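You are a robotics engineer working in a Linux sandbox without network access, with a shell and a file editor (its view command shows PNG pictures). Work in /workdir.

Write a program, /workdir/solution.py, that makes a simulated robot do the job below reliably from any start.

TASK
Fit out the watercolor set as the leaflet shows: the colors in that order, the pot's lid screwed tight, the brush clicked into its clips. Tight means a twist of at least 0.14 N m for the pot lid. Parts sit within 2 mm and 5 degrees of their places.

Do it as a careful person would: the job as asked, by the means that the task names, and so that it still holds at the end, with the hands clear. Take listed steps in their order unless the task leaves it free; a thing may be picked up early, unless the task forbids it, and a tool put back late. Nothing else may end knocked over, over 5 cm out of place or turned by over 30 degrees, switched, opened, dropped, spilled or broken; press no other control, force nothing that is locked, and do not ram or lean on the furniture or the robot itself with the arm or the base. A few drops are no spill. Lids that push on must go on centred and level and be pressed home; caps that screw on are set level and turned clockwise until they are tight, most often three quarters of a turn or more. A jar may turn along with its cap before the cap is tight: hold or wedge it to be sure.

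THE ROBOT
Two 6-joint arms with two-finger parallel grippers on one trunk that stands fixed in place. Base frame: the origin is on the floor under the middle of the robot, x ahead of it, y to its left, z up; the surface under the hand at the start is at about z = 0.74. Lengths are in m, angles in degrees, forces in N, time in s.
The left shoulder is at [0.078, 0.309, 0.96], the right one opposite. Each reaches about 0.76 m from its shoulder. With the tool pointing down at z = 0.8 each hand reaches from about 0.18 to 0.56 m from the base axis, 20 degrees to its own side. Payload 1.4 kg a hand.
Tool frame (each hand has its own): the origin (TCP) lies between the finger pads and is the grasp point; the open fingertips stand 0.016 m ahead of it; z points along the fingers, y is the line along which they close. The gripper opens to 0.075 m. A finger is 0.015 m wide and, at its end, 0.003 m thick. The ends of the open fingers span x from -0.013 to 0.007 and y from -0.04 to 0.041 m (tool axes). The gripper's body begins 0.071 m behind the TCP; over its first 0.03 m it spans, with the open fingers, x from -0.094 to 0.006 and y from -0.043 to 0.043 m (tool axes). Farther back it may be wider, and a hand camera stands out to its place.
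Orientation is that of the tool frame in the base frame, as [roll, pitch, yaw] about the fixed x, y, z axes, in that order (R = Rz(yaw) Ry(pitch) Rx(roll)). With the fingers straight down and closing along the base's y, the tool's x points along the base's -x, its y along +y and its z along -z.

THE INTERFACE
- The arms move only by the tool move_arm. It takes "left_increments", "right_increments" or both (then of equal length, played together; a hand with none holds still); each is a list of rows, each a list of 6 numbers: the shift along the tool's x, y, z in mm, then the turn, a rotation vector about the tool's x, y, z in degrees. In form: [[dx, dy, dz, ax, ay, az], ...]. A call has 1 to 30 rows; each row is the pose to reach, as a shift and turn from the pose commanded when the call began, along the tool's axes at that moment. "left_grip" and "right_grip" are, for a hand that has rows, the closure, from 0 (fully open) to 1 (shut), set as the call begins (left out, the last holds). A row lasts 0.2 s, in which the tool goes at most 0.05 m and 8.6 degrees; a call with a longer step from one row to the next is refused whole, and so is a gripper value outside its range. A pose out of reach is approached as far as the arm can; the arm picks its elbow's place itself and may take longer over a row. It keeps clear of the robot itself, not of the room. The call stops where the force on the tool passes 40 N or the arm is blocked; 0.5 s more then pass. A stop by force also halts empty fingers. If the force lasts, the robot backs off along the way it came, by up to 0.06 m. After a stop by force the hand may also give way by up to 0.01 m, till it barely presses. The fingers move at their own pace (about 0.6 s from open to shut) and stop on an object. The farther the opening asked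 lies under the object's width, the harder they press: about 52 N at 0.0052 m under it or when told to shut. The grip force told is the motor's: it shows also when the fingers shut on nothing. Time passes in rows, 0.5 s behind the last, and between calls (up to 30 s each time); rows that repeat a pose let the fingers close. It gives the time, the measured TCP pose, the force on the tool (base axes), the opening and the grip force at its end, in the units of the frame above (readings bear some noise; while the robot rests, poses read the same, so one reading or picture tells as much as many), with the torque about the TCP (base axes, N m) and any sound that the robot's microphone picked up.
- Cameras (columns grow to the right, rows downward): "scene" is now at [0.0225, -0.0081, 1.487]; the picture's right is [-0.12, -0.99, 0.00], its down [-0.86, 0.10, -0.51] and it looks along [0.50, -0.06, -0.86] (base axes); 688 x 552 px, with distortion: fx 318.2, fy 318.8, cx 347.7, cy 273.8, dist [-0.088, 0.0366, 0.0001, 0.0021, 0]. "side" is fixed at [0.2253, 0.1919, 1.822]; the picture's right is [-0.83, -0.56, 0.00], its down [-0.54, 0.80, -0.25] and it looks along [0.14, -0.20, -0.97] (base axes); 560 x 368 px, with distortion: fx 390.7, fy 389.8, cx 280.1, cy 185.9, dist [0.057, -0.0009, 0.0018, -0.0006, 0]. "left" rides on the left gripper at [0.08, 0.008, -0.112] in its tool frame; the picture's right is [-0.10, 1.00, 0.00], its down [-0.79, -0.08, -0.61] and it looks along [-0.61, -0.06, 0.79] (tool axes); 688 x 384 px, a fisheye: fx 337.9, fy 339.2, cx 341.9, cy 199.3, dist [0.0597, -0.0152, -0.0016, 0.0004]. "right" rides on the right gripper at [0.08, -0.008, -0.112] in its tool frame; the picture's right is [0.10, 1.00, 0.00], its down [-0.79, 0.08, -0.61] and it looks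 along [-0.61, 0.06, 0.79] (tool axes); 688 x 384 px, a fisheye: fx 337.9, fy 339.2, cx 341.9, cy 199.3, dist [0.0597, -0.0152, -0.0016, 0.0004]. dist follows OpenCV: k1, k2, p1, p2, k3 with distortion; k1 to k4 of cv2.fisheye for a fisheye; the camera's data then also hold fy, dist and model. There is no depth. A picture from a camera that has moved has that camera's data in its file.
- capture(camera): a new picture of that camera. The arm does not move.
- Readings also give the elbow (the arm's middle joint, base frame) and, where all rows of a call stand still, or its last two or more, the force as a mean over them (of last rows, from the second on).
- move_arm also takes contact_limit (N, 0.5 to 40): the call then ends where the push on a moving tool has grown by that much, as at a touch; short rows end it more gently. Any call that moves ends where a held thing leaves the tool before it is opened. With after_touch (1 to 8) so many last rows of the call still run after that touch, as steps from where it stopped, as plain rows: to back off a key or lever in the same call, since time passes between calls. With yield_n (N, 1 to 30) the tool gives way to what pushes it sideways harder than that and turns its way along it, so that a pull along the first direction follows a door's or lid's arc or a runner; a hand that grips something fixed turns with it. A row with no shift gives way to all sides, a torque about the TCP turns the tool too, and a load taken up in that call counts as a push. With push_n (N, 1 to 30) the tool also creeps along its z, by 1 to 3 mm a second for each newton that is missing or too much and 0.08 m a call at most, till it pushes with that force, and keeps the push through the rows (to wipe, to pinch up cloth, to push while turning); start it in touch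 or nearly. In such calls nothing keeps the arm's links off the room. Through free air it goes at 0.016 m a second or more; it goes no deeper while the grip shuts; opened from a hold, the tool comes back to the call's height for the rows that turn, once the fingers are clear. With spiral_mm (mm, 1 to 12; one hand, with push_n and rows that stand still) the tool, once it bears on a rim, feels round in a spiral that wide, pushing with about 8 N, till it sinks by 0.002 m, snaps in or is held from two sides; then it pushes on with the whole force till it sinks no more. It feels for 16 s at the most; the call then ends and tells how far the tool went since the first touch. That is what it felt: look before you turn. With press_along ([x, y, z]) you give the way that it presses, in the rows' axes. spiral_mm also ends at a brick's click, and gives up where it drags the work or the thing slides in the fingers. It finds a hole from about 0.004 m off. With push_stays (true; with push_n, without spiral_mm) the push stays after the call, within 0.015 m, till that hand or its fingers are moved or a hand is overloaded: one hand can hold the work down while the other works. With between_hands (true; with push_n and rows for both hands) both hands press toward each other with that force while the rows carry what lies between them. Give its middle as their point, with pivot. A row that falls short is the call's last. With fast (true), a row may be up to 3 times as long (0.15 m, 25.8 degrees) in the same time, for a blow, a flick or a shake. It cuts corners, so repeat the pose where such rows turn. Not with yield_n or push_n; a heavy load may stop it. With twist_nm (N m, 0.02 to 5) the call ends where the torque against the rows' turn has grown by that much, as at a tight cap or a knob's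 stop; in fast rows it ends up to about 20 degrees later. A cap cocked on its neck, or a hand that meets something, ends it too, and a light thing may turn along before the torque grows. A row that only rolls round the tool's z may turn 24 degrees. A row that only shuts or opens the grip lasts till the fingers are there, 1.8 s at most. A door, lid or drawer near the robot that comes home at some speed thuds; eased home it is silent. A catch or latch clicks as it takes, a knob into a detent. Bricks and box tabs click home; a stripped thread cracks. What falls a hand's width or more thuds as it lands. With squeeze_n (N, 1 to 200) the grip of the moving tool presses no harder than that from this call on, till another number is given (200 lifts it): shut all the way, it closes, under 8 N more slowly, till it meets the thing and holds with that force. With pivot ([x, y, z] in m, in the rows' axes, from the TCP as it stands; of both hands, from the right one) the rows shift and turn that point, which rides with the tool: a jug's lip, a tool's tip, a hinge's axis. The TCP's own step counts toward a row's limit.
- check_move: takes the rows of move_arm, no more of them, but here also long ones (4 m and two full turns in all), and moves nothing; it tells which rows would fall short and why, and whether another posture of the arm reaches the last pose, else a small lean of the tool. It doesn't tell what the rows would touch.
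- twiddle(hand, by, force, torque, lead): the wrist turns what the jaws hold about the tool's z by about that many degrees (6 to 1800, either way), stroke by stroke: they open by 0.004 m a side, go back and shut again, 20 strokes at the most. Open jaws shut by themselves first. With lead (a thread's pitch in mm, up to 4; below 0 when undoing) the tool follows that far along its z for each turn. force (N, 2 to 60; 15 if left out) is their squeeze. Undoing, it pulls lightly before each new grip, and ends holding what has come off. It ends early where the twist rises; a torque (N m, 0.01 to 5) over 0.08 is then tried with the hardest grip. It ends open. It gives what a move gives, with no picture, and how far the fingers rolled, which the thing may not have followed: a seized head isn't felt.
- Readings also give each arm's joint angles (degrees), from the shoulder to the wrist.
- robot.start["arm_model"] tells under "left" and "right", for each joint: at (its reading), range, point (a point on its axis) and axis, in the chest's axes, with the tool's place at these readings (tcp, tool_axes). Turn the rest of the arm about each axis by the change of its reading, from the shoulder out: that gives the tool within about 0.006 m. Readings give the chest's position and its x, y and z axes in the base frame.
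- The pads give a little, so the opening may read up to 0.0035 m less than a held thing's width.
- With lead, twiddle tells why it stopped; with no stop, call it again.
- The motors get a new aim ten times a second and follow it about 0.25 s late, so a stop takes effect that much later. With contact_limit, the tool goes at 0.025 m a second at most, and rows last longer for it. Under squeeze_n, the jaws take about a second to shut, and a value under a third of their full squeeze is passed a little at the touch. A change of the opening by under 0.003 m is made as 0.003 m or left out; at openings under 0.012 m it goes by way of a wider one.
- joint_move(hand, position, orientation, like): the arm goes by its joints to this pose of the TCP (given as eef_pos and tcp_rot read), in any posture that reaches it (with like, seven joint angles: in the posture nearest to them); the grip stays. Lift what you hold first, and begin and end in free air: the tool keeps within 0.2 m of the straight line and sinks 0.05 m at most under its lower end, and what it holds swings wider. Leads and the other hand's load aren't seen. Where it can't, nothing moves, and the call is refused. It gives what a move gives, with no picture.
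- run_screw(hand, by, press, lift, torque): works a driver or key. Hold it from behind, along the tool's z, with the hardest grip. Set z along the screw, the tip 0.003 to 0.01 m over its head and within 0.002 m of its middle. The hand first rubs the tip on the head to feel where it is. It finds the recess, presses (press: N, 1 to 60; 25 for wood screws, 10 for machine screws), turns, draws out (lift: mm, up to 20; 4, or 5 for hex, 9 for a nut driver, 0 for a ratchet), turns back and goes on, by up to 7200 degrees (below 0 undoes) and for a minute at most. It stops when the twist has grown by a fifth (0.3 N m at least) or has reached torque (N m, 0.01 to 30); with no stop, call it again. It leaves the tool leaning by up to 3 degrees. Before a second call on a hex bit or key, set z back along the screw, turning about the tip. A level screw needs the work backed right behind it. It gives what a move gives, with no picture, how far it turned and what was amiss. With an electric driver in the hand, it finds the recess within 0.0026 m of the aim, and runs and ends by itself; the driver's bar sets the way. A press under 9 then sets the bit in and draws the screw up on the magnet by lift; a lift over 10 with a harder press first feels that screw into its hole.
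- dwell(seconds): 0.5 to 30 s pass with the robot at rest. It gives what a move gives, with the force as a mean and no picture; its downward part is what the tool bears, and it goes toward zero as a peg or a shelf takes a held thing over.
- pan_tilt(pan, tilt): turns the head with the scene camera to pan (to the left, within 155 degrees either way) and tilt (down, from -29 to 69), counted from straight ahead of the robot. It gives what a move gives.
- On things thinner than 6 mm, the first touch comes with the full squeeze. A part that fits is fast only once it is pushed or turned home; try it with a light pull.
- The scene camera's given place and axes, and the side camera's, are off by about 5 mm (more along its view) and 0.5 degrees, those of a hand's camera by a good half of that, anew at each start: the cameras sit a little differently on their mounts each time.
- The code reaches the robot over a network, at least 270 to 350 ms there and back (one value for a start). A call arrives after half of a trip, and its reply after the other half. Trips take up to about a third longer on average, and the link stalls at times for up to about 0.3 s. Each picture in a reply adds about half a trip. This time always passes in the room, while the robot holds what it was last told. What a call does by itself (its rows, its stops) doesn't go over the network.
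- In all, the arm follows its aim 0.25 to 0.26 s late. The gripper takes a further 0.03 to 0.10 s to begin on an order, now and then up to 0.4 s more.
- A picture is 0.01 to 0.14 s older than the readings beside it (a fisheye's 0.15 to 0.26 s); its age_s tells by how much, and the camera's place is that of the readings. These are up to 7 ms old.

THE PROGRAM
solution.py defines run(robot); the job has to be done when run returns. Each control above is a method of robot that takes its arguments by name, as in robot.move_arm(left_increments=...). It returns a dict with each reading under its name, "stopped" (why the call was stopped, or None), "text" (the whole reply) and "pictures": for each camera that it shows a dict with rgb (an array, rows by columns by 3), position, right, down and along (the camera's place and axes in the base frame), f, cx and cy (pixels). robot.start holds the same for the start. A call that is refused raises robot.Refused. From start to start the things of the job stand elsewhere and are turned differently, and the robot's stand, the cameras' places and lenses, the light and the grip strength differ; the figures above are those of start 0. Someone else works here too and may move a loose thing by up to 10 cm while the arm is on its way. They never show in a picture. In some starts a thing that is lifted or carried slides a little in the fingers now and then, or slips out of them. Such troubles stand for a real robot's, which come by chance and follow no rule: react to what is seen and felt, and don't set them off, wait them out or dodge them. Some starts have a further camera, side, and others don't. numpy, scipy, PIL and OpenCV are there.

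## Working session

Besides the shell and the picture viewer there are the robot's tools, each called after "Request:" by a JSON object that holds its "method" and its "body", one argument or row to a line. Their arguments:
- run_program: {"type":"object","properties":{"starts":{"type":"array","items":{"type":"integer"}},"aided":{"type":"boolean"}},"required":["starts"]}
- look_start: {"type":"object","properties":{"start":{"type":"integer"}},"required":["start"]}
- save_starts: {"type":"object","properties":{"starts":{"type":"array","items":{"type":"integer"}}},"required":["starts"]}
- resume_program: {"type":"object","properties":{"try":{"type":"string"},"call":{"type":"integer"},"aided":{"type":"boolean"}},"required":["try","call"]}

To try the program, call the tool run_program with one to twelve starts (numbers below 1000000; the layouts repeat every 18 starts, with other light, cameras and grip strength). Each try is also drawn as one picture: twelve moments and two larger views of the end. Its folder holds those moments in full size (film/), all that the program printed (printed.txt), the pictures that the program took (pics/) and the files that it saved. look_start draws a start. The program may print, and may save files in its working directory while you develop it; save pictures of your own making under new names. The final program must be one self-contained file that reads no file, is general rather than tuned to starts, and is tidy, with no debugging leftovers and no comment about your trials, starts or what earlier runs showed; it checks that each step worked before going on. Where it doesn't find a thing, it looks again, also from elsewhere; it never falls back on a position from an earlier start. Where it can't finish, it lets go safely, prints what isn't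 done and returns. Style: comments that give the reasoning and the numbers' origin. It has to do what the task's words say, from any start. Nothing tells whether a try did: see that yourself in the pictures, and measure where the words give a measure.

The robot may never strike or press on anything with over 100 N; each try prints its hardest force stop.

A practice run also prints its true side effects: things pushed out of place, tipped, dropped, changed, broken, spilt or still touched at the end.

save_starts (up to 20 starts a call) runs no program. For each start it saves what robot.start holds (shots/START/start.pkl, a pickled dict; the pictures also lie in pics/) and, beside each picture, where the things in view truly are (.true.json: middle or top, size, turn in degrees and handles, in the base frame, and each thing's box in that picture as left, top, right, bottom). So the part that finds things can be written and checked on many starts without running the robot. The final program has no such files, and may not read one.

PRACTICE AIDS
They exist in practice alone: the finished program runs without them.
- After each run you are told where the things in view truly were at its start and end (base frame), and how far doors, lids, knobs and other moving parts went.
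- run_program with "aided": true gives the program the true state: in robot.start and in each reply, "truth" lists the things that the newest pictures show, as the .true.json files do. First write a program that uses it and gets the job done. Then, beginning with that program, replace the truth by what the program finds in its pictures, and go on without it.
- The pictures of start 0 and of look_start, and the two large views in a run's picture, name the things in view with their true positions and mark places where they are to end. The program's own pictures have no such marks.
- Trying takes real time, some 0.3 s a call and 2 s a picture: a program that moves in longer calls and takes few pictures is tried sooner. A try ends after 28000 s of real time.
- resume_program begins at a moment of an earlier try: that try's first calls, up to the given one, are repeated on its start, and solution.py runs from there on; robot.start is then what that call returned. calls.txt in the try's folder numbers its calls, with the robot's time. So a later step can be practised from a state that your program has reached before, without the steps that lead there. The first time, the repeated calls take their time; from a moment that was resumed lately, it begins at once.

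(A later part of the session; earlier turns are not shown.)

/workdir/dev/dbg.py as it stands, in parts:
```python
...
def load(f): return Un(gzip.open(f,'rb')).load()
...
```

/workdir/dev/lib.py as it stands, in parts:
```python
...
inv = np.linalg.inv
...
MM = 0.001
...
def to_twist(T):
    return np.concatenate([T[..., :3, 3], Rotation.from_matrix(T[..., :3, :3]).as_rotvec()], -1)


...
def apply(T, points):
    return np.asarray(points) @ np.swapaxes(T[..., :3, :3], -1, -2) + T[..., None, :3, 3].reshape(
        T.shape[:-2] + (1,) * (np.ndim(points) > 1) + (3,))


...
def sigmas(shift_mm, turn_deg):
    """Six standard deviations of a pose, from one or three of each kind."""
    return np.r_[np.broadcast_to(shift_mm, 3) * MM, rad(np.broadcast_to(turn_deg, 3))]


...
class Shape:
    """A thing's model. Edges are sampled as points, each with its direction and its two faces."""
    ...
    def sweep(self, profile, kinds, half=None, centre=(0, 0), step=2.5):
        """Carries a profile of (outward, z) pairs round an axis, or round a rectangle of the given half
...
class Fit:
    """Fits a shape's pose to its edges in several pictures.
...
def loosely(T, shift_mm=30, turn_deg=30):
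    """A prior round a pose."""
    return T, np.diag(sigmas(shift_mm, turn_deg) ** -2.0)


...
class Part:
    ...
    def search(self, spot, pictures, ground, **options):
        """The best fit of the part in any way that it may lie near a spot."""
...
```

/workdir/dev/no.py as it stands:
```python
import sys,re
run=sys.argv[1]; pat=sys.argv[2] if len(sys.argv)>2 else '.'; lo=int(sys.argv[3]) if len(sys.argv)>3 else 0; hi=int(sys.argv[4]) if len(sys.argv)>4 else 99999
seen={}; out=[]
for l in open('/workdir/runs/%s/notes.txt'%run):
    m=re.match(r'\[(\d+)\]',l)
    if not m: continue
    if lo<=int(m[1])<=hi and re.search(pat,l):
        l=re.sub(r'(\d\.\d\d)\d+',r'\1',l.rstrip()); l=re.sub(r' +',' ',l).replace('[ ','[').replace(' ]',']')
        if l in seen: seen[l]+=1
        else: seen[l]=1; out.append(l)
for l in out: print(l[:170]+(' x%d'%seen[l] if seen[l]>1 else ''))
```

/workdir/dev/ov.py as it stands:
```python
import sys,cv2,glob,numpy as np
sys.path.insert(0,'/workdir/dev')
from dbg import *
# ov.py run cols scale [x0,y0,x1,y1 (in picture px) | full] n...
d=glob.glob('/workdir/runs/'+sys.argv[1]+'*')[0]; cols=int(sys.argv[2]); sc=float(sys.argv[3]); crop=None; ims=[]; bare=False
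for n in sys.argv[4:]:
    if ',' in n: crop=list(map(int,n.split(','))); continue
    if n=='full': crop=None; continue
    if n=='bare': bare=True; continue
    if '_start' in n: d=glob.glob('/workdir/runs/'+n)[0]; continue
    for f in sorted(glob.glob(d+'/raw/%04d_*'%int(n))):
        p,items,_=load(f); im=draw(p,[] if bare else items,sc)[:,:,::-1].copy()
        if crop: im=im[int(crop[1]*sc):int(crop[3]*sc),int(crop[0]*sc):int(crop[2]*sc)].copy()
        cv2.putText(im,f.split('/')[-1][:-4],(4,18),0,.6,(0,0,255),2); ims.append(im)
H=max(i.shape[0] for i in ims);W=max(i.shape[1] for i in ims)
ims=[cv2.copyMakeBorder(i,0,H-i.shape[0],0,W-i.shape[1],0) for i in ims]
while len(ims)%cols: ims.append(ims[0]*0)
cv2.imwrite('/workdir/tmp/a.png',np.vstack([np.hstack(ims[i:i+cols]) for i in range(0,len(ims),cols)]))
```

View /workdir/tmp/a.png

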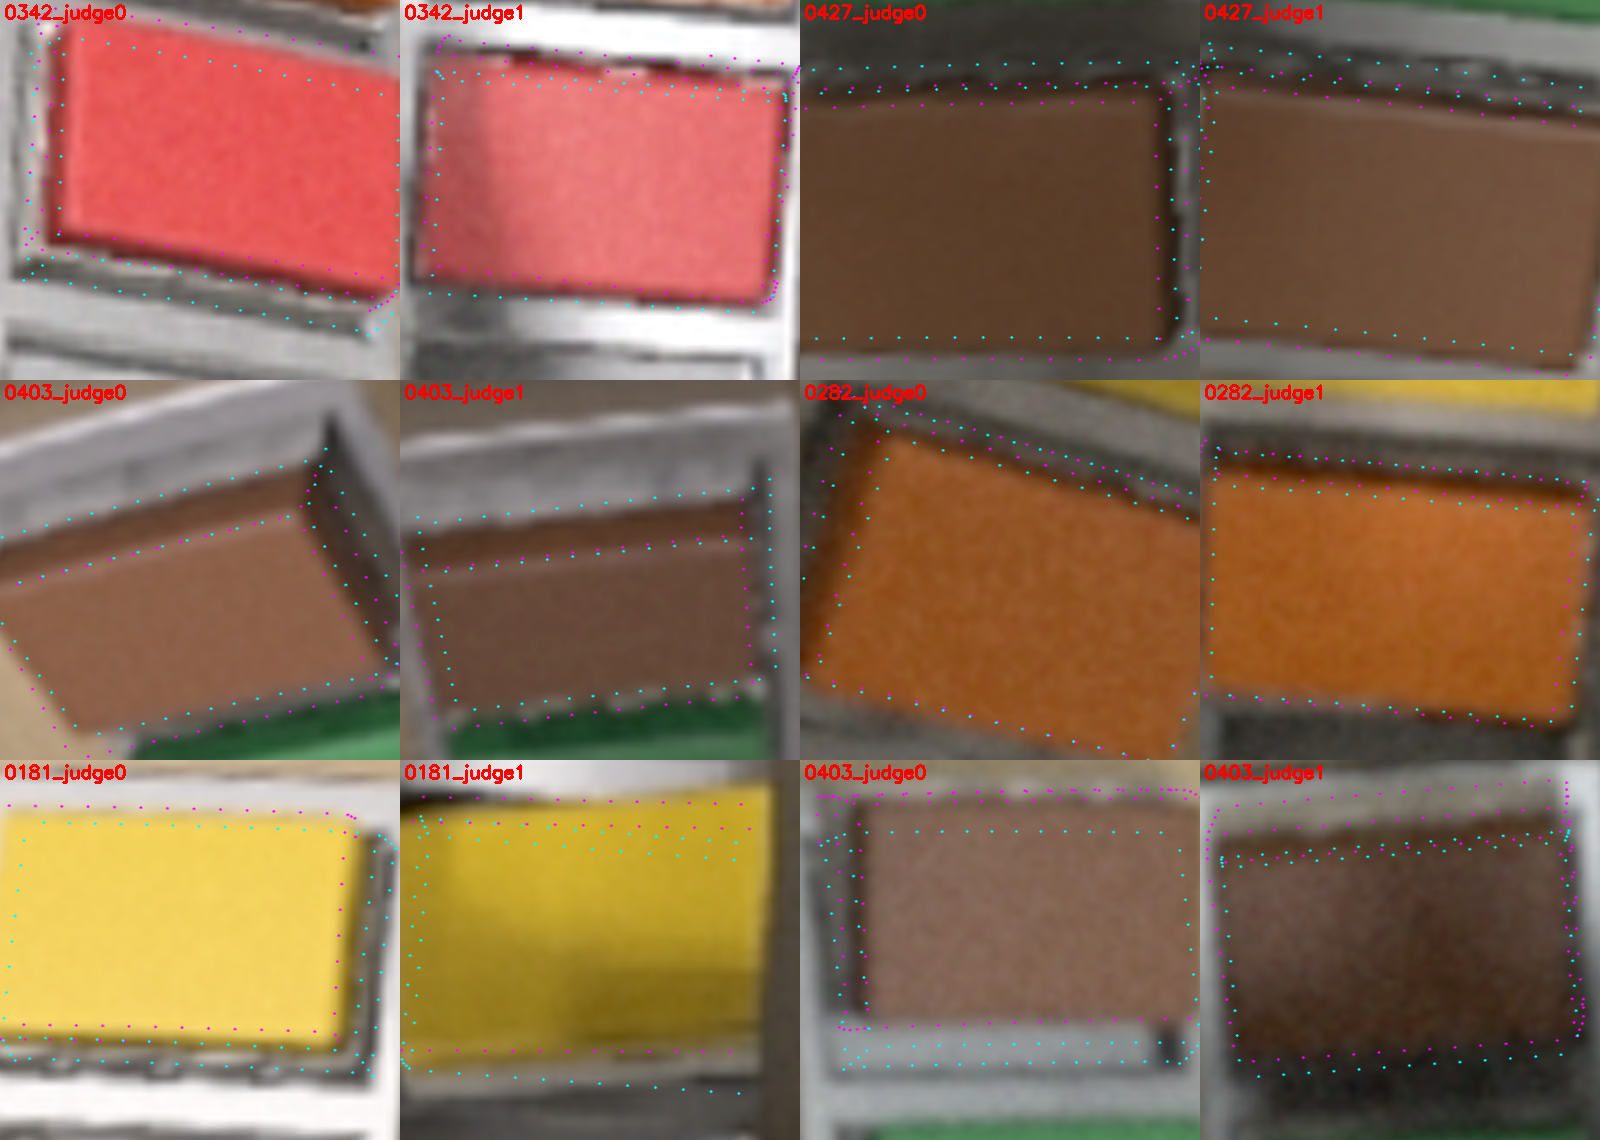

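```bash
cd /workdir/dev; cat > xr.py <<'E'
"""judge benchmark for cakes with the colour outline"""
from dbg import *
import glob,sys,re
def cases(pat,kind='cake'):
    for d in sorted(glob.glob('../runs/'+pat)):
        L=open(d+'/notes.txt').read().split('\n'); seen=set()
        last={}
        for i,l in enumerate(L):
            m=re.match(r'\[(\d+)\] JUDGE (.*) seated',l)
            t=m and re.match(r'.*TRUE .*? \[(.*?)\] tilt (\d+) yaw (\S+)',L[i+1])
            if t: last[m.group(1)]=(m.group(2),np.array(t.group(1).split(),float),int(t.group(2)))
        for n,(name,tr,tilt) in last.items():
            if kind not in name: continue
            F=[load(f) for f in sorted(glob.glob(d+'/raw/%04d_judge*'%int(n)))]
            yield d.split('/')[-1],n,name,[f[0] for f in F],F[0][1][1][1],F[0][1][1][2],tr,tilt
SLAB=Shape().sweep([(-5,8),(0,8),(-.5,13.3),(-8,13.3)],'~~',(9.45,14.85),step=1.2)
def hued(p):
    q=copy(p); s=p.smooth+6; q.smooth=(100*s/s.mean(-1,keepdims=True)).astype(np.float32); return q
if __name__=='__main__':
  out=[]
  for run,n,name,pics,S,screens,tr,tilt in cases(sys.argv[1]):
    P=[hued(p) for p in pics]
    f=Fit(SLAB,S,P,loosely(S,4,10),(9,6,4,3,2,2),screens,sigmas(.3,.05))
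    tw=to_twist(inv(S)@f.T)/sigmas(1,1); c=(apply(inv(S)@f.T,(0,0,.0105))-(0,0,.0105))/MM
    g=Fit(SLAB,S,P,(S,np.diag(sigmas((1.5,1.5,.4),(.3,.3,2))**-2.)),(9,6,4,3,2,2),screens,sigmas(.3,.05))
    good=abs(tr[2]-.4)<1.6 and tilt<4
    out.append((good,c[2],np.hypot(*tw[3:5]),f.support,g.support))
    if not good or abs(c[2])>1.5 or np.hypot(*tw[3:5])>6 or g.support<.6: print(run,n,name,'GOOD' if good else 'BAD',c,tw[3:],'%.2f %.2f'%(f.support,g.support),'true',tr,tilt)
  o=np.array(out); o=o[o[:,0]>0]; np.set_printoptions(precision=2); print(len(o),np.percentile(o[:,1:],[0,5,50,95,100],axis=0).T)
E
OMP_NUM_THREADS=1 python xr.py '02[013]*'
```

```text
021_start3 553 purple cake GOOD [-2.2 -0.  -0.3] [  1.2 -10.1  -0.7] 0.71 0.54 true [-2.   0.4  0.1] 0
021_start3 643 blue cake BAD [-1.8  0.2  2.6] [ 6.  14.2 -0.1] 0.79 0.65 true [-3.4  0.5  2.1] 18
021_start3 781 green cake GOOD [-2.7 -0.2 -0.5] [ 1.2 -1.8  1.2] 0.39 0.40 true [-0.8  0.7  0. ] 0
021_start5 477 green cake GOOD [-1.6  1.2 -1.3] [-8.1  3.2  2.9] 0.72 0.68 true [ 0.4  0.7 -0.1] 0
021_start5 587 brown cake GOOD [-0.8  1.8 -1. ] [-5.3 -2.8  1.2] 0.66 0.52 true [-0.5  1.1 -0. ] 0
023_start0 248 orange cake GOOD [0.4 0.2 0.4] [ 5.1  3.9 -2.3] 0.75 0.67 true [ 0.9 -0.3  0.6] 0
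023_start0 313 purple cake GOOD [-2.6 -0.6 -1.7] [ 1.2 -2.  -0.6] 0.80 0.71 true [-1.6 -0.5  0.2] 0
023_start0 403 brown cake GOOD [-2.   1.6 -0.1] [-7.9  6.3  5.2] 0.67 0.71 true [-0.4  0.1  0.2] 0
023_start0 437 brown cake GOOD [-0.1 -0.3  1.3] [  3.  -11.2  -1.4] 0.64 0.57 true [-0.4 -0.9  0.2] 0
023_start13 477 pink cake BAD [1.1 1.9 3.3] [10.5 -1.  -3.2] 0.71 0.42 true [0.9 2.6 3.9] 11
023_start14 127 purple cake GOOD [-0.3 -0.6  0. ] [ -2.4 -15.3   1.5] 0.72 0.56 true [ 0.5 -0.9  0.8] 0
023_start14 164 blue cake GOOD [ 0.6 -0.6  1. ] [-1.2 18.2 -0.9] 0.71 0.49 true [-1.3 -1.   0.7] 0
023_start14 185 green cake GOOD [ 2.6 -0.9 -0.7] [-3.8 16.5 -2.7] 0.68 0.47 true [ 0.8 -1.4  0.7] 0
023_start14 208 brown cake GOOD [ 1.  -0.8  0.1] [ 0.3 16.3 -0.1] 0.70 0.39 true [-1.  -0.5  0.6] 0
023_start14 234 brown cake GOOD [-0.1 -0.7 -0.7] [-2.5  2.2  1.2] 0.59 0.57 true [-0.  -1.6  0.6] 0
023_start15 181 yellow cake BAD [-1.8 -2.4 -2. ] [-15.2   6.7   3.5] 0.75 0.65 true [ 0.2 -1.2  2.5] 18
023_start16 218 orange cake GOOD [0.5 1.  0.5] [ 2.9 16.3  1.2] 0.73 0.70 true [-1.   0.6  0.3] 0
023_start16 342 red cake GOOD [-1.2 -0.7  2.8] [-1.5 21.6 -0.6] 0.63 0.56 true [-1.1 -0.6  0.5] 0
023_start16 385 purple cake GOOD [-0.7 -0.2 -1.6] [-2.3  1.2  1.1] 0.84 0.65 true [-0.3 -0.7  0.5] 0
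023_start16 484 green cake GOOD [-0.2 -1.2  0.7] [-7.6 13.9  1.2] 0.61 0.45 true [-0.2 -1.1  0.4] 0
023_start17 149 yellow cake GOOD [-0.9  0.7 -0.6] [ 4.7  9.5 -1. ] 0.73 0.62 true [-0.4 -0.1  0.2] 0
023_start17 177 orange cake GOOD [ 0.3 -0.2 -0.4] [ 6.2 -6.4  1.2] 0.77 0.65 true [-0.3  0.4  0.1] 0
023_start17 200 red cake GOOD [ 0.8 -0.3 -1.6] [ 6.2 -3.6  1. ] 0.70 0.53 true [-0.5  0.  -0. ] 0
023_start17 256 purple cake GOOD [0.2 0.4 0.8] [-7.1  0.  -0.3] 0.80 0.67 true [-0.6  0.   1. ] 0
023_start17 277 blue cake GOOD [0.1 1.3 0.6] [ 6.6 -3.1  0.6] 0.82 0.75 true [-0.5  0.6  0.9] 0
023_start17 341 blue cake GOOD [-1.5  0.6  0.6] [ 8.1  1.5 -1.6] 0.77 0.65 true [-0.5  0.6  0.9] 0
023_start17 362 green cake GOOD [-0.3  0.2 -0.7] [ 7.3 -0.3 -0.7] 0.72 0.60 true [0.5 0.9 0.8] 0
023_start17 403 brown cake BAD [ 1.4 -0.   2.2] [ 3.8 -7.9 -0.4] 0.64 0.54 true [3.5 0.7 3.7] 20
023_start17 427 brown cake GOOD [ 1.2 -0.7  0.6] [  6.5 -12.2   0.6] 0.77 0.62 true [ 1.  -0.8  0.7] 0
023_start17 493 brown cake GOOD [ 0.4  0.5 -0.3] [ 7.7  0.6 -1.5] 0.61 0.53 true [0.3 0.5 0.7] 0
023_start2 187 yellow cake GOOD [-1.1  0.6  1.9] [-3.8  8.8  1.3] 0.70 0.61 true [-2.   0.9 -0.4] 0
023_start2 362 red cake GOOD [-3.2  0.2 -1.9] [-0.3 -2.4  0.5] 0.80 0.70 true [-1.9 -0.2 -0.2] 0
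023_start2 384 pink cake GOOD [1.  0.2 2.2] [-5.6 -1.8 -1.5] 0.81 0.73 true [ 0.2 -0.3 -0.1] 0
023_start2 497 green cake GOOD [-1.  -0.2  0.3] [-4.8 -5.8  1.8] 0.61 0.53 true [-1.3 -1.2  0.6] 0
023_start4 328 red cake GOOD [-0.4  0.6  0.5] [ 5.7 -0.9 -0.1] 0.51 0.52 true [-0.6  0.5  0.5] 0
023_start4 379 purple cake GOOD [-3.9  0.2 -2.5] [-0.7 -2.4  1.1] 0.75 0.60 true [-2.1  0.4  0.3] 0
023_start4 412 blue cake GOOD [-2.5  0.3 -1.6] [ 0.3 -1.2  0.7] 0.71 0.68 true [-1.8  0.6  0.2] 0
023_start4 441 green cake GOOD [-1.1  0.4  1. ] [10.3 10.4 -6.5] 0.61 0.55 true [-1.5 -0.1  0.1] 0
023_start4 469 brown cake GOOD [ 0.5  0.5 -1.7] [2.7 0.7 1.4] 0.55 0.50 true [-0.2  0.2  0. ] 0
023_start6 145 yellow cake GOOD [-0.3 -0.1 -0. ] [0.8 8.2 0.7] 0.74 0.67 true [-0.3 -0.6 -0.3] 0
023_start6 313 red cake GOOD [ 1.4 -0.4 -1.3] [1.6 9.4 1. ] 0.73 0.48 true [ 0.  -0.4 -0.5] 0
023_start6 473 purple cake GOOD [-0.2  0.7 -1.2] [-4.9 -8.5 -0.3] 0.75 0.62 true [-0.4  0.5  0.7] 0
023_start6 519 blue cake GOOD [ 0.4  1.1 -1.5] [-2.4  7.  -1.4] 0.73 0.63 true [-0.1  0.7  0.7] 0
023_start6 595 brown cake GOOD [ 0.7 -0.   0.2] [-0.9  2.5 -3.4] 0.36 0.39 true [0.5 0.  0.6] 0
023_start9 453 red cake GOOD [-1.2 -0.1 -2.4] [-1.5 -6.1  1.3] 0.83 0.56 true [ 0.2 -0.3 -0.2] 0
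023_start9 514 purple cake GOOD [-1.7  0.9 -2. ] [ 0.7 -3.  -1. ] 0.75 0.58 true [0.1 0.6 0.2] 0
023_start9 611 green cake GOOD [-0.6  0.9  0.1] [-8.8  8.8  5.8] 0.63 0.63 true [-0.5  1.2  0.2] 0
80 [[-2.45 -1.72 -0.39  1.3   2.76]
 [ 0.28  1.02  4.81 16.32 21.66]
 [ 0.36  0.59  0.73  0.82  0.84]
 [ 0.39  0.47  0.67  0.77  0.81]]
```

```bash
cd /workdir/dev; cat > xs.py <<'E'
"""insert outcomes against truth from notes"""
import re,glob,sys,numpy as np
np.set_printoptions(precision=1,suppress=True,linewidth=200)
tot={}
for d in sorted(glob.glob('../runs/'+sys.argv[1])):
    L=open(d+'/notes.txt').read().split('\n')
    for i,l in enumerate(L):
        if 'PLAN' in l: plan=re.search(r'(left|right) w (\d+) lean \d+ (\d+)',l).groups(); k=0
        if '] insert' in l: ins=re.search(r'insert (\(.*?\) \S+)',l).group(1)
        if '] level' in l: lev=l
        m=re.match(r'\[(\d+)\] set \[(.*?)\]',l)
        if not m: continue
        t=re.match(r'.*TRUE (.*?) \[(.*?)\] tilt (\d+) yaw (\S+)',L[i+1])
        if not t: continue
        off=np.array(m.group(2).split(),float); tr=np.array(t.group(2).split(),float); ok=np.abs(off[:2]).max()<2.5+.5*k and off[2]<3.5
        good=tr[2]<2.6; kind=t.group(1).split()[-1]; tot.setdefault(kind,[]).append((k==0,ok,good)); k+=1
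        if (not ok or not good) and (len(sys.argv)<3 or sys.argv[2] in d): print(d.split('start')[-1],m.group(1),t.group(1)[:6],*plan,ins,'OK' if ok else 'no','GOOD' if good else 'BAD',off,'true',tr,t.group(3),t.group(4),lev.split('] [')[-1])
for k,v in tot.items():
    v=np.array(v); print(k,'first',v[:,0].sum(),'first good',(v[:,0]&v[:,2]).sum(),'all',len(v),'false no',(~v[:,1]&v[:,2]).sum(),'false ok',(v[:,1]&~v[:,2]).sum())
E
python xs.py '023*' | cut -c1-150
```

```text
0 390 brown  left 30 30 (1, 1) 1 no BAD [1.1 2.4 4.9] true [-0.4  2.1  4.2] 1 -1.0 2.8, -4.9, 1.5]
0 888 closed right 43 8 (1, 1) 1 no GOOD [-1.3  0.3  3.5] true [ 0.3 -0.7  0.7] 1 32.0 -3.5, -1.5, 3.6]
1 113 rack right 53 36 (1, -1) 1 no BAD [-0.6 -0.7  4.1] true [-0.6  1.2  3.2] 7 -1.0 -7.5, -3.4, 1.1]
1 161 rack right 53 30 (1, -1) 1 no GOOD [-2.3 -2.6 -0.4] true [-0.5  1.5  1.2] 0 0.0 -6.7, -3.3, 2.8]
1 196 rack right 38 42 (-1, -1) 1 no BAD [-1.2  2.2  5.8] true [-0.5  2.5  8.2] 1 -1.0 -6.1, 0.7, 4.7]
1 202 rack right 38 42 (-1, -1) 1 no BAD [-1.   1.4  6.5] true [-0.5  1.5  8.2] 2 -1.0 -7.2, -0.6, 5.2]
1 208 rack right 38 42 (-1, -1) 1 no BAD [-2.6  1.4  7.4] true [-1.5  1.5  9.2] 2 -1.0 -6.9, 0.0, 4.2]
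1 214 rack right 38 42 (-1, -1) 1 no BAD [-4.3 -0.2  7.3] true [-3.3 -0.7  9.2] 2 0.0 -8.3, -0.2, 4.6]
1 238 rack right 38 42 (-1, -1) 1 no BAD [-2.5 -0.1  6.3] true [-2.2 -1.6  8.2] 2 -1.0 4.2, 0.4, 3.3]
1 244 rack right 38 42 (-1, -1) 1 no BAD [-4.9 -1.7  7.6] true [-4.2 -2.7  9.2] 2 0.0 -7.1, 0.4, 5.9]
1 250 rack right 38 42 (-1, -1) 1 no BAD [-4.9 -1.9  8.8] true [-4.2 -2.7 10.2] 3 0.0 -7.1, 0.1, 5.0]
1 256 rack right 38 42 (-1, -1) 1 no BAD [-5.1 -0.1  8.9] true [-4.2 -1.7 10.2] 3 0.0 -7.3, 0.3, 5.4]
1 354 rack right 38 16 (1, -1) 1 no GOOD [-5.   0.6  0.4] true [-0.2  0.4  1.2] 0 0.0 -6.1, -3.2, 1.2]
1 360 rack right 38 16 (1, -1) 1 no GOOD [-6.3  0.5  0.6] true [-0.1 -0.6  1.2] 1 0.0 -10.5, -4.4, 0.6]
1 463 red ca right 30 42 (-1, -1) 1 no BAD [-1.1  1.8  5.5] true [-1.5  2.8  5.6] 1 0.0 -5.2, 0.0, 2.3]
1 469 red ca right 30 42 (-1, -1) 1 no BAD [-2.8 -0.1  6.5] true [-2.4  0.7  6.6] 1 0.0 -9.1, -0.4, 2.2]
1 475 red ca right 30 42 (-1, -1) 1 no BAD [-4.2  0.2  8.5] true [-4.5  1.6  8.6] 1 1.0 -5.7, -0.3, 2.2]
1 481 red ca right 30 42 (-1, -1) 1 no BAD [-4.   1.4  9. ] true [-4.5  2.6  8.6] 1 1.0 -6.6, -0.4, 0.7]
1 508 red ca right 30 42 (-1, -1) 1 no BAD [-0.7  0.4  5.3] true [-1.4  0.8  4.6] 1 0.0 -12.5, -0.3, 5.5]
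1 514 red ca right 30 42 (-1, -1) 1 no BAD [-1.4  0.8  6. ] true [-1.4  0.8  4.6] 0 0.0 -7.0, -0.2, 2.2]
1 520 red ca right 30 42 (-1, -1) 1 no BAD [-3.9  0.1  7.3] true [-4.4  0.6  5.6] 1 0.0 -7.4, 0.0, 1.5]
1 526 red ca right 30 42 (-1, -1) 1 no BAD [-4.6  0.7  9.4] true [-5.5  1.5  7.6] 1 0.0 -5.9, 0.5, 2.1]
1 554 red ca right 30 42 (-1, -1) 1 no BAD [-2.4  2.1  5. ] true [-2.5  2.7  5.6] 0 1.0 0.0, 0.2, 2.0]
1 560 red ca right 30 42 (-1, -1) 1 no BAD [-4.9  0.9  6.9] true [-6.4  0.4  6.6] 0 1.0 -7.2, 0.4, 2.6]
1 566 red ca right 30 42 (-1, -1) 1 no BAD [-4.3  2.2  7.5] true [-4.5  2.6  7.6] 1 1.0 -6.2, -0.2, 1.5]
1 572 red ca right 30 42 (-1, -1) 1 no BAD [-3.5  3.6  9.2] true [-3.6  3.6  8.6] 1 0.0 -10.6, -1.0, 1.5]
1 600 red ca right 30 42 (-1, -1) 1 no BAD [-0.6  0.5  4.9] true [-1.4  0.8  4.6] 1 0.0 -6.5, 0.3, 2.9]
1 606 red ca right 30 42 (-1, -1) 1 no BAD [-3.4  1.6  6.8] true [-3.5  1.6  5.6] 1 0.0 -6.7, -0.5, 2.1]
1 612 red ca right 30 42 (-1, -1) 1 no BAD [-5.3  0.2  8.3] true [-5.3 -0.5  6.6] 1 1.0 -7.2, 0.2, 1.6]
1 618 red ca right 30 42 (-1, -1) 1 no BAD [-5.4  0.3  6.9] true [-6.4  0.4  6.6] 1 1.0 -6.2, 1.1, 0.8]
1 664 red ca right 30 42 (-1, -1) 1 no BAD [-1.5  0.8  4.6] true [-1.4  0.8  4.6] 0 1.0 -5.8, -0.1, 3.8]
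1 670 red ca right 30 42 (-1, -1) 1 OK BAD [-0.7  0.   2.1] true [-0.3 -1.1  2.6] 0 0.0 -6.4, 0.3, 0.8]
1 711 pink c right 30 42 (-1, -1) 1 no BAD [-0.4  0.6  4.9] true [-1.2  0.5  4.4] 1 0.0 -6.8, 0.0, 3.0]
1 717 pink c right 30 42 (-1, -1) 1 no BAD [0.1 0.7 5.5] true [-1.2  0.5  5.4] 1 0.0 -7.2, 0.4, 2.3]
1 723 pink c right 30 42 (-1, -1) 1 no BAD [-2.9  0.2  8.5] true [-4.2  0.3  7.4] 1 0.0 1.8, 0.1, 0.5]
1 729 pink c right 30 42 (-1, -1) 1 no BAD [-4.5  0.7  9.5] true [-6.2  0.2  8.4] 1 1.0 -6.4, -0.3, 0.7]
1 755 pink c right 30 42 (-1, -1) 1 no BAD [-1.   1.8  7.5] true [-2.3  1.4  5.4] 1 0.0 -7.5, -0.1, 1.9]
1 761 pink c right 30 42 (-1, -1) 1 no BAD [0.1 0.  6.2] true [-1.1 -0.5  4.4] 1 -1.0 -6.7, -0.7, 2.8]
1 767 pink c right 30 42 (-1, -1) 1 no BAD [-5.1 -0.7  5.6] true [-6.1 -0.8  5.4] 1 0.0 -6.3, -0.1, 1.1]
1 773 pink c right 30 42 (-1, -1) 1 no BAD [-4.1  0.3  5.8] true [-5.2  0.2  5.4] 1 0.0 -6.0, 1.7, 0.8]
12 182 orange left 30 16 (1, 1) 1 no GOOD [-4.5  0.3  3.5] true [ 0.9  1.3 -0.2] 0 -1.0 -2.5, 3.0, 1.9]
12 188 orange left 30 16 (1, 1) 1 no BAD [-1.1 -2.1  7.1] true [ 2.4 -2.   4.8] 1 -1.0 -3.7, 3.2, 3.4]
12 217 red ca left 30 16 (-1, -1) 1 no GOOD [-2.5 -0.8  1.1] true [-0.1 -0.4 -0.3] 1 0.0 0.7, -1.2, 1.0]
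12 280 pink c right 30 8 (-1, 1) 1 no BAD [ 1.6  3.8 13.1] true [ 3.1  4.3 11.6] 2 -1.0 -6.0, -2.8, 0.4]
12 286 pink c right 30 8 (-1, 1) 1 no BAD [ 2.4  4.  12.8] true [ 3.2  5.3 11.6] 3 -1.0 -6.3, -3.0, -0.4]
12 292 pink c right 30 8 (-1, 1) 1 no BAD [ 2.   3.7 12.9] true [ 3.1  4.3 11.6] 3 -1.0 -5.4, -2.9, 0.6]
12 298 pink c right 30 8 (-1, 1) 1 no BAD [ 1.5  3.6 12. ] true [ 3.1  4.3 10.6] 3 -1.0 -6.6, -4.1, -0.2]
13 171 rack left 53 49 (1, 1) 1 no GOOD [-0.4  4.2 -1.2] true [-0.2 -0.9  2.2] 4 0.0 1.2, -1.0, -2.3]
16 292 red ca right 30 20 (1, -1) 1 no BAD [ 1.8 -2.2  3.7] true [ 0.9 -1.6  5.5] 1 0.0 -6.9, -0.4, 1.5]
16 298 red ca right 30 20 (1, -1) 1 no BAD [ 1.2 -2.7  4.4] true [ 1.9 -2.7  5.5] 1 0.0 -5.0, -0.4, 1.4]
16 304 red ca right 30 20 (1, -1) 1 no BAD [ 2.4 -0.6  4.3] true [ 2.9 -0.7  5.5] 1 1.0 -5.5, -0.6, 0.8]
16 310 red ca right 30 20 (1, -1) 1 no BAD [ 1.5 -1.1  4.7] true [ 1.9 -0.7  5.5] 1 0.0 -6.8, -0.9, 1.4]
16 404 blue c left 30 36 (-1, -1) 1 no GOOD [-2.9 -0.7  0.4] true [-1.2 -0.4  0.4] 1 -1.0 -4.4, 4.4, 2.3]
16 410 blue c left 30 36 (-1, -1) 1 no GOOD [-3.  -0.8  0.5] true [-1.2 -0.4  0.4] 1 -1.0 -5.2, 5.7, 1.6]
16 434 green  left 30 41 (-1, -1) 1 no GOOD [-3.4 -0.6  0.2] true [-1.2 -1.1  0.4] 0 -1.0 -9.1, 7.7, 1.0]
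16 440 green  left 30 41 (-1, -1) 1 no BAD [-0.9 -0.7  4.5] true [ 0.8 -1.2  4.4] 0 -1.0 -5.5, 5.4, 0.3]
16 446 green  left 30 41 (-1, -1) 1 no BAD [-1.4 -1.4  4.7] true [-0.3 -2.1  4.4] 0 -1.0 -4.2, 3.6, 0.7]
16 452 green  left 30 41 (-1, -1) 1 no BAD [-0.5 -0.6  5.5] true [ 1.8 -1.2  5.4] 1 -2.0 -4.2, 3.7, 0.7]
17 294 blue c left 30 0 (-1, 1) 1 no BAD [-1.4 -0.3  6.7] true [-2.7  0.1  5.9] 1 0.0 -5.9, 10.4, 0.8]
17 300 blue c left 30 0 (-1, 1) 1 no BAD [-1.5 -1.2  6.8] true [-2.  -1.1  5.9] 1 0.0 -4.7, 8.8, -0.2]
17 306 blue c left 30 0 (-1, 1) 1 no BAD [-1.6 -1.1  6.8] true [-2.  -1.1  5.9] 1 0.0 -5.6, 10.4, -0.3]
17 312 blue c left 30 0 (-1, 1) 1 no BAD [-0.9 -1.7  9. ] true [-1.  -1.4  8.9] 1 0.0 -3.4, 6.2, 0.6]
17 378 brown  left 30 10 (1, 1) 1 no BAD [8.1 4.1 4.2] true [9.4 3.2 7.7] 19 0.0 -1.8, 5.5, 2.0]
17 384 brown  left 30 10 (1, 1) 1 no BAD [8.1 3.9 4.6] true [9.4 3.2 7.7] 19 0.0 -0.1, 4.2, 0.8]
17 390 brown  left 30 10 (1, 1) 1 no BAD [4.2 1.1 2.2] true [5.4 0.1 5.7] 18 0.0 -1.1, 4.4, 0.2]
17 396 brown  left 30 10 (1, 1) 1 OK BAD [3.9 1.  2.8] true [5.4 0.1 5.7] 18 0.0 -1.6, 5.4, 1.7]
17 445 brown  left 30 10 (-1, 1) 1 no GOOD [2.1 1.4 8.6] true [-0.9 -0.2  0.7] 1 0.0 -3.9, 4.4, 0.3]
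17 451 brown  left 30 10 (-1, 1) 1 no GOOD [2.2 1.2 8.9] true [-0.9 -0.2  0.7] 1 0.0 -4.1, 5.1, 1.6]
17 457 brown  left 30 10 (-1, 1) 1 no GOOD [2.7 0.9 9.6] true [-0.9 -0.2  0.7] 1 0.0 -3.0, 5.7, 2.0]
17 463 brown  left 30 10 (-1, 1) 1 no GOOD [1.6 0.9 6.1] true [-0.9 -0.2  0.7] 0 0.0 -6.5, 9.1, 0.0]
17 680 closed right 43 8 (1, 1) 1 no GOOD [0.1 0.9 4.5] true [0.7 0.3 0.7] 1 6.0 3.9, 1.1, 0.0]
17 686 closed right 43 8 (1, 1) 1 no GOOD [-0.   0.8  4.7] true [0.7 0.3 0.7] 1 6.0 4.9, 0.7, 0.9]
17 692 closed right 43 8 (1, 1) 1 no GOOD [-0.1  1.   3.5] true [0.7 0.3 0.7] 1 6.0 7.1, 2.4, 0.7]
2 484 green  right 30 8 (-1, -1) 1 no BAD [-5.1 -0.3  6. ] true [-6.3 -1.2  5.6] 2 1.0 -5.6, -2.1, 1.9]
4 117 rack left 38 24 (1, 1) 1 no BAD [ 1.4 -0.4  4.5] true [0.4 0.4 4.2] 1 -1.0 -5.5, 3.9, 1.0]
4 243 yellow left 30 24 (-1, 1) 1 no BAD [-0.7 -1.7  5.2] true [-1.8 -1.9  4.6] 2 0.0 2.7, -2.7, 2.2]
4 393 blue c left 30 30 (-1, 1) 1 no GOOD [2.9 0.8 1.5] true [-1.8  0.6  0.2] 0 0.0 -2.4, 3.0, 0.2]
4 399 blue c left 30 30 (-1, 1) 1 no GOOD [ 3.  -0.1  1.7] true [-1.8  0.6  0.2] 0 0.0 0.6, 0.0, -0.3]
4 428 green  left 30 24 (-1, 1) 1 no BAD [-1.7 -2.7  5. ] true [-3.2 -2.4  5.1] 1 0.0 0.7, -0.4, 2.0]
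4 513 pot right 38 0 (1, 1) 1 no GOOD [ 2.8  0.8 -0.2] true [1.1 0.6 0.7] 179 -83.0 2.2, 3.1, 1.9]
6 391 pink c left 30 52 (1, -1) 1 no GOOD [2.8 0.2 0.1] true [ 1.2  0.3 -0.6] 1 -1.0 -1.1, -1.2, 1.4]
6 537 green  left 30 24 (-1, -1) 1 no GOOD [-3.  -0.2  2.5] true [ 0.2 -0.2  0.7] 3 0.0 -5.2, 5.2, 1.6]
6 543 green  left 30 24 (-1, -1) 1 no GOOD [-3.4 -0.5  2.5] true [ 0.2 -0.2  0.7] 3 0.0 -6.7, 4.1, 1.0]
9 200 yellow right 30 36 (1, -1) 1 no BAD [ 0.1 -7.   5.3] true [-2.6 -6.4  4.7] 1 0.0 -7.1, -1.9, 1.2]
9 206 yellow right 30 36 (1, -1) 1 no BAD [-0.  -5.   5.1] true [-2.5 -5.4  4.7] 1 0.0 -5.8, -3.1, 0.9]
9 212 yellow right 30 36 (1, -1) 1 no BAD [-0.6 -4.2  5. ] true [-2.4 -4.4  4.7] 2 0.0 -6.2, -2.5, 0.1]
9 218 yellow right 30 36 (1, -1) 1 no BAD [-1.5 -5.4  5. ] true [-3.5 -5.3  4.7] 2 0.0 -6.5, -2.2, 0.3]
9 495 purple left 30 41 (1, 1) 1 no BAD [4.3 5.5 5.1] true [1.6 5.5 5.2] 1 0.0 -2.1, 1.6, 1.7]
9 501 purple left 30 41 (1, 1) 1 no BAD [1.6 1.9 4.2] true [-0.8  1.7  4.2] 1 0.0 -4.5, 2.3, 0.8]
rack first 27 first good 23 all 37 false no 4 false ok 0
cake first 87 first good 70 all 141 false no 14 false ok 2
pot first 12 first good 12 all 19 false no 5 false ok 0
dish first 4 first good 4 all 4 false no 0 false ok 0
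```

```bash
cd /workdir/dev; python no.py 023_start9 'PLAN|closed|in hand|bite|insert|sight|level|set|TRUE' 180 236 | cut -c1-130 | head -42;  python ov.py 023_start9 3 2 150,60,520,330 198 200 023_start12 278 280 023_start17 294 023_start1 463 >/dev/null
```

```text
[183] PLAN yellow cake right w 30 lean 36 36 cost 3.9 last
[191] settle [-0.7 -0.3 -0.3]
[193] closed 28.8 of 30 [0. 0.2 -0.4 -0. 0. -0.1]
[194] in hand 0.83 0.81 [0.1 -0. -0.2 -0. 0.3 0.1]
[194] bite off -0.3 [-0.1 -0. 0.3]
[195] insert (1, -1) 1 [5.2 5.1 inf inf 4.2 4.2 inf inf]
[197] in hand 0.71 0.70 [0.5 -0.1 -0.3 0. 0.1 -0.]
[197] sight 0.85/65 [1. -0.8 0.8 0.1 0.1 -0.1]
[199] level [0.3 6. 4.4 0.5 -0.8 0.3] [-7.1, -1.9, 1.2]
[200] in hand 0.71 0.69 [-0.4 0.1 0.4 -0.2 0.2 0.3]
[200] sight 0.85/89 [0.3 0.1 0.4 -0.3 -0.1 -0.]
[200] set [0.1 -7. 5.3]
[200] TRUE yellow cake [-2.6 -6.4 4.7] tilt 1 yaw 0.0 [0.76, 0.78]
[203] in hand 0.73 0.72 [0.1 -0.1 -0.2 0.1 0.2 -0.]
[203] sight 0.82/78 [1.5 -1.5 1.4 0.1 0. -0.]
[205] level [0.7 4.4 4.5 0.4 -0.9 -0.1] [-5.8, -3.1, 0.9]
[206] in hand 0.70 0.70 [0.1 -0.1 -0.5 0. -0.3 -0.1]
[206] sight 0.90/71 [1.3 -0.7 1.1 0.1 0.1 0.]
[206] set [-0. -5. 5.1]
[206] TRUE yellow cake [-2.5 -5.4 4.7] tilt 1 yaw 0.0 [0.76, 0.78]
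[209] in hand 0.74 0.73 [0.5 -0.1 -0.2 0. 0.1 -0.]
[209] sight 0.83/62 [0.8 -1.3 1.9 0. 0.1 0.]
[211] level [-0.1 3.5 3.9 0.3 -0.9 0.2] [-6.2, -2.5, 0.1]
[212] in hand 0.71 0.69 [-0.3 0.1 0.1 -0. -0.1 0.]
[212] sight 0.89/71 [1.4 -0.6 1. 0. -0. 0.1]
[212] set [-0.6 -4.2 5.]
[212] TRUE yellow cake [-2.4 -4.4 4.7] tilt 2 yaw 0.0 [0.76, 0.78]
[215] in hand 0.73 0.73 [0.4 -0.1 -0.2 0.1 0.1 -0.1]
[215] sight 0.83/61 [1.6 -1.2 0.8 0. 0. 0.]
[217] level [1.8 4.5 5. 0.3 -1.1 0.1] [-6.5, -2.2, 0.3]
[218] in hand 0.70 0.68 [-0.3 0.1 0.2 -0.1 0.1 0.1]
[218] sight 0.90/70 [1. -0.4 0.9 0. 0. -0.]
[218] set [-1.5 -5.4 5.]
[218] TRUE yellow cake [-3.5 -5.3 4.7] tilt 2 yaw 0.0 [0.76, 0.78]
[221] in hand 0.73 0.81 [0.2 -0.1 -0.2 0. 0.1 -0.1]
[225] PLAN yellow cake right w 30 lean 36 36 cost 4.8 last
[230] settle [1.4 1.8 3.9]
[231] settle [0. -1.4 -1.]
[233] closed 28.8 of 30 [-0.3 -1.5 0.5 -0.1 0.1 0.2]
[234] in hand 0.76 0.81 [-0.2 -0.1 -0.6 0.1 0. -0.1]
[234] bite off 0.8 [0.7 -0.2 -0.8]
[235] insert (1, -1) 1 [5.2 5. inf inf 4.2 4.1 inf inf]
```

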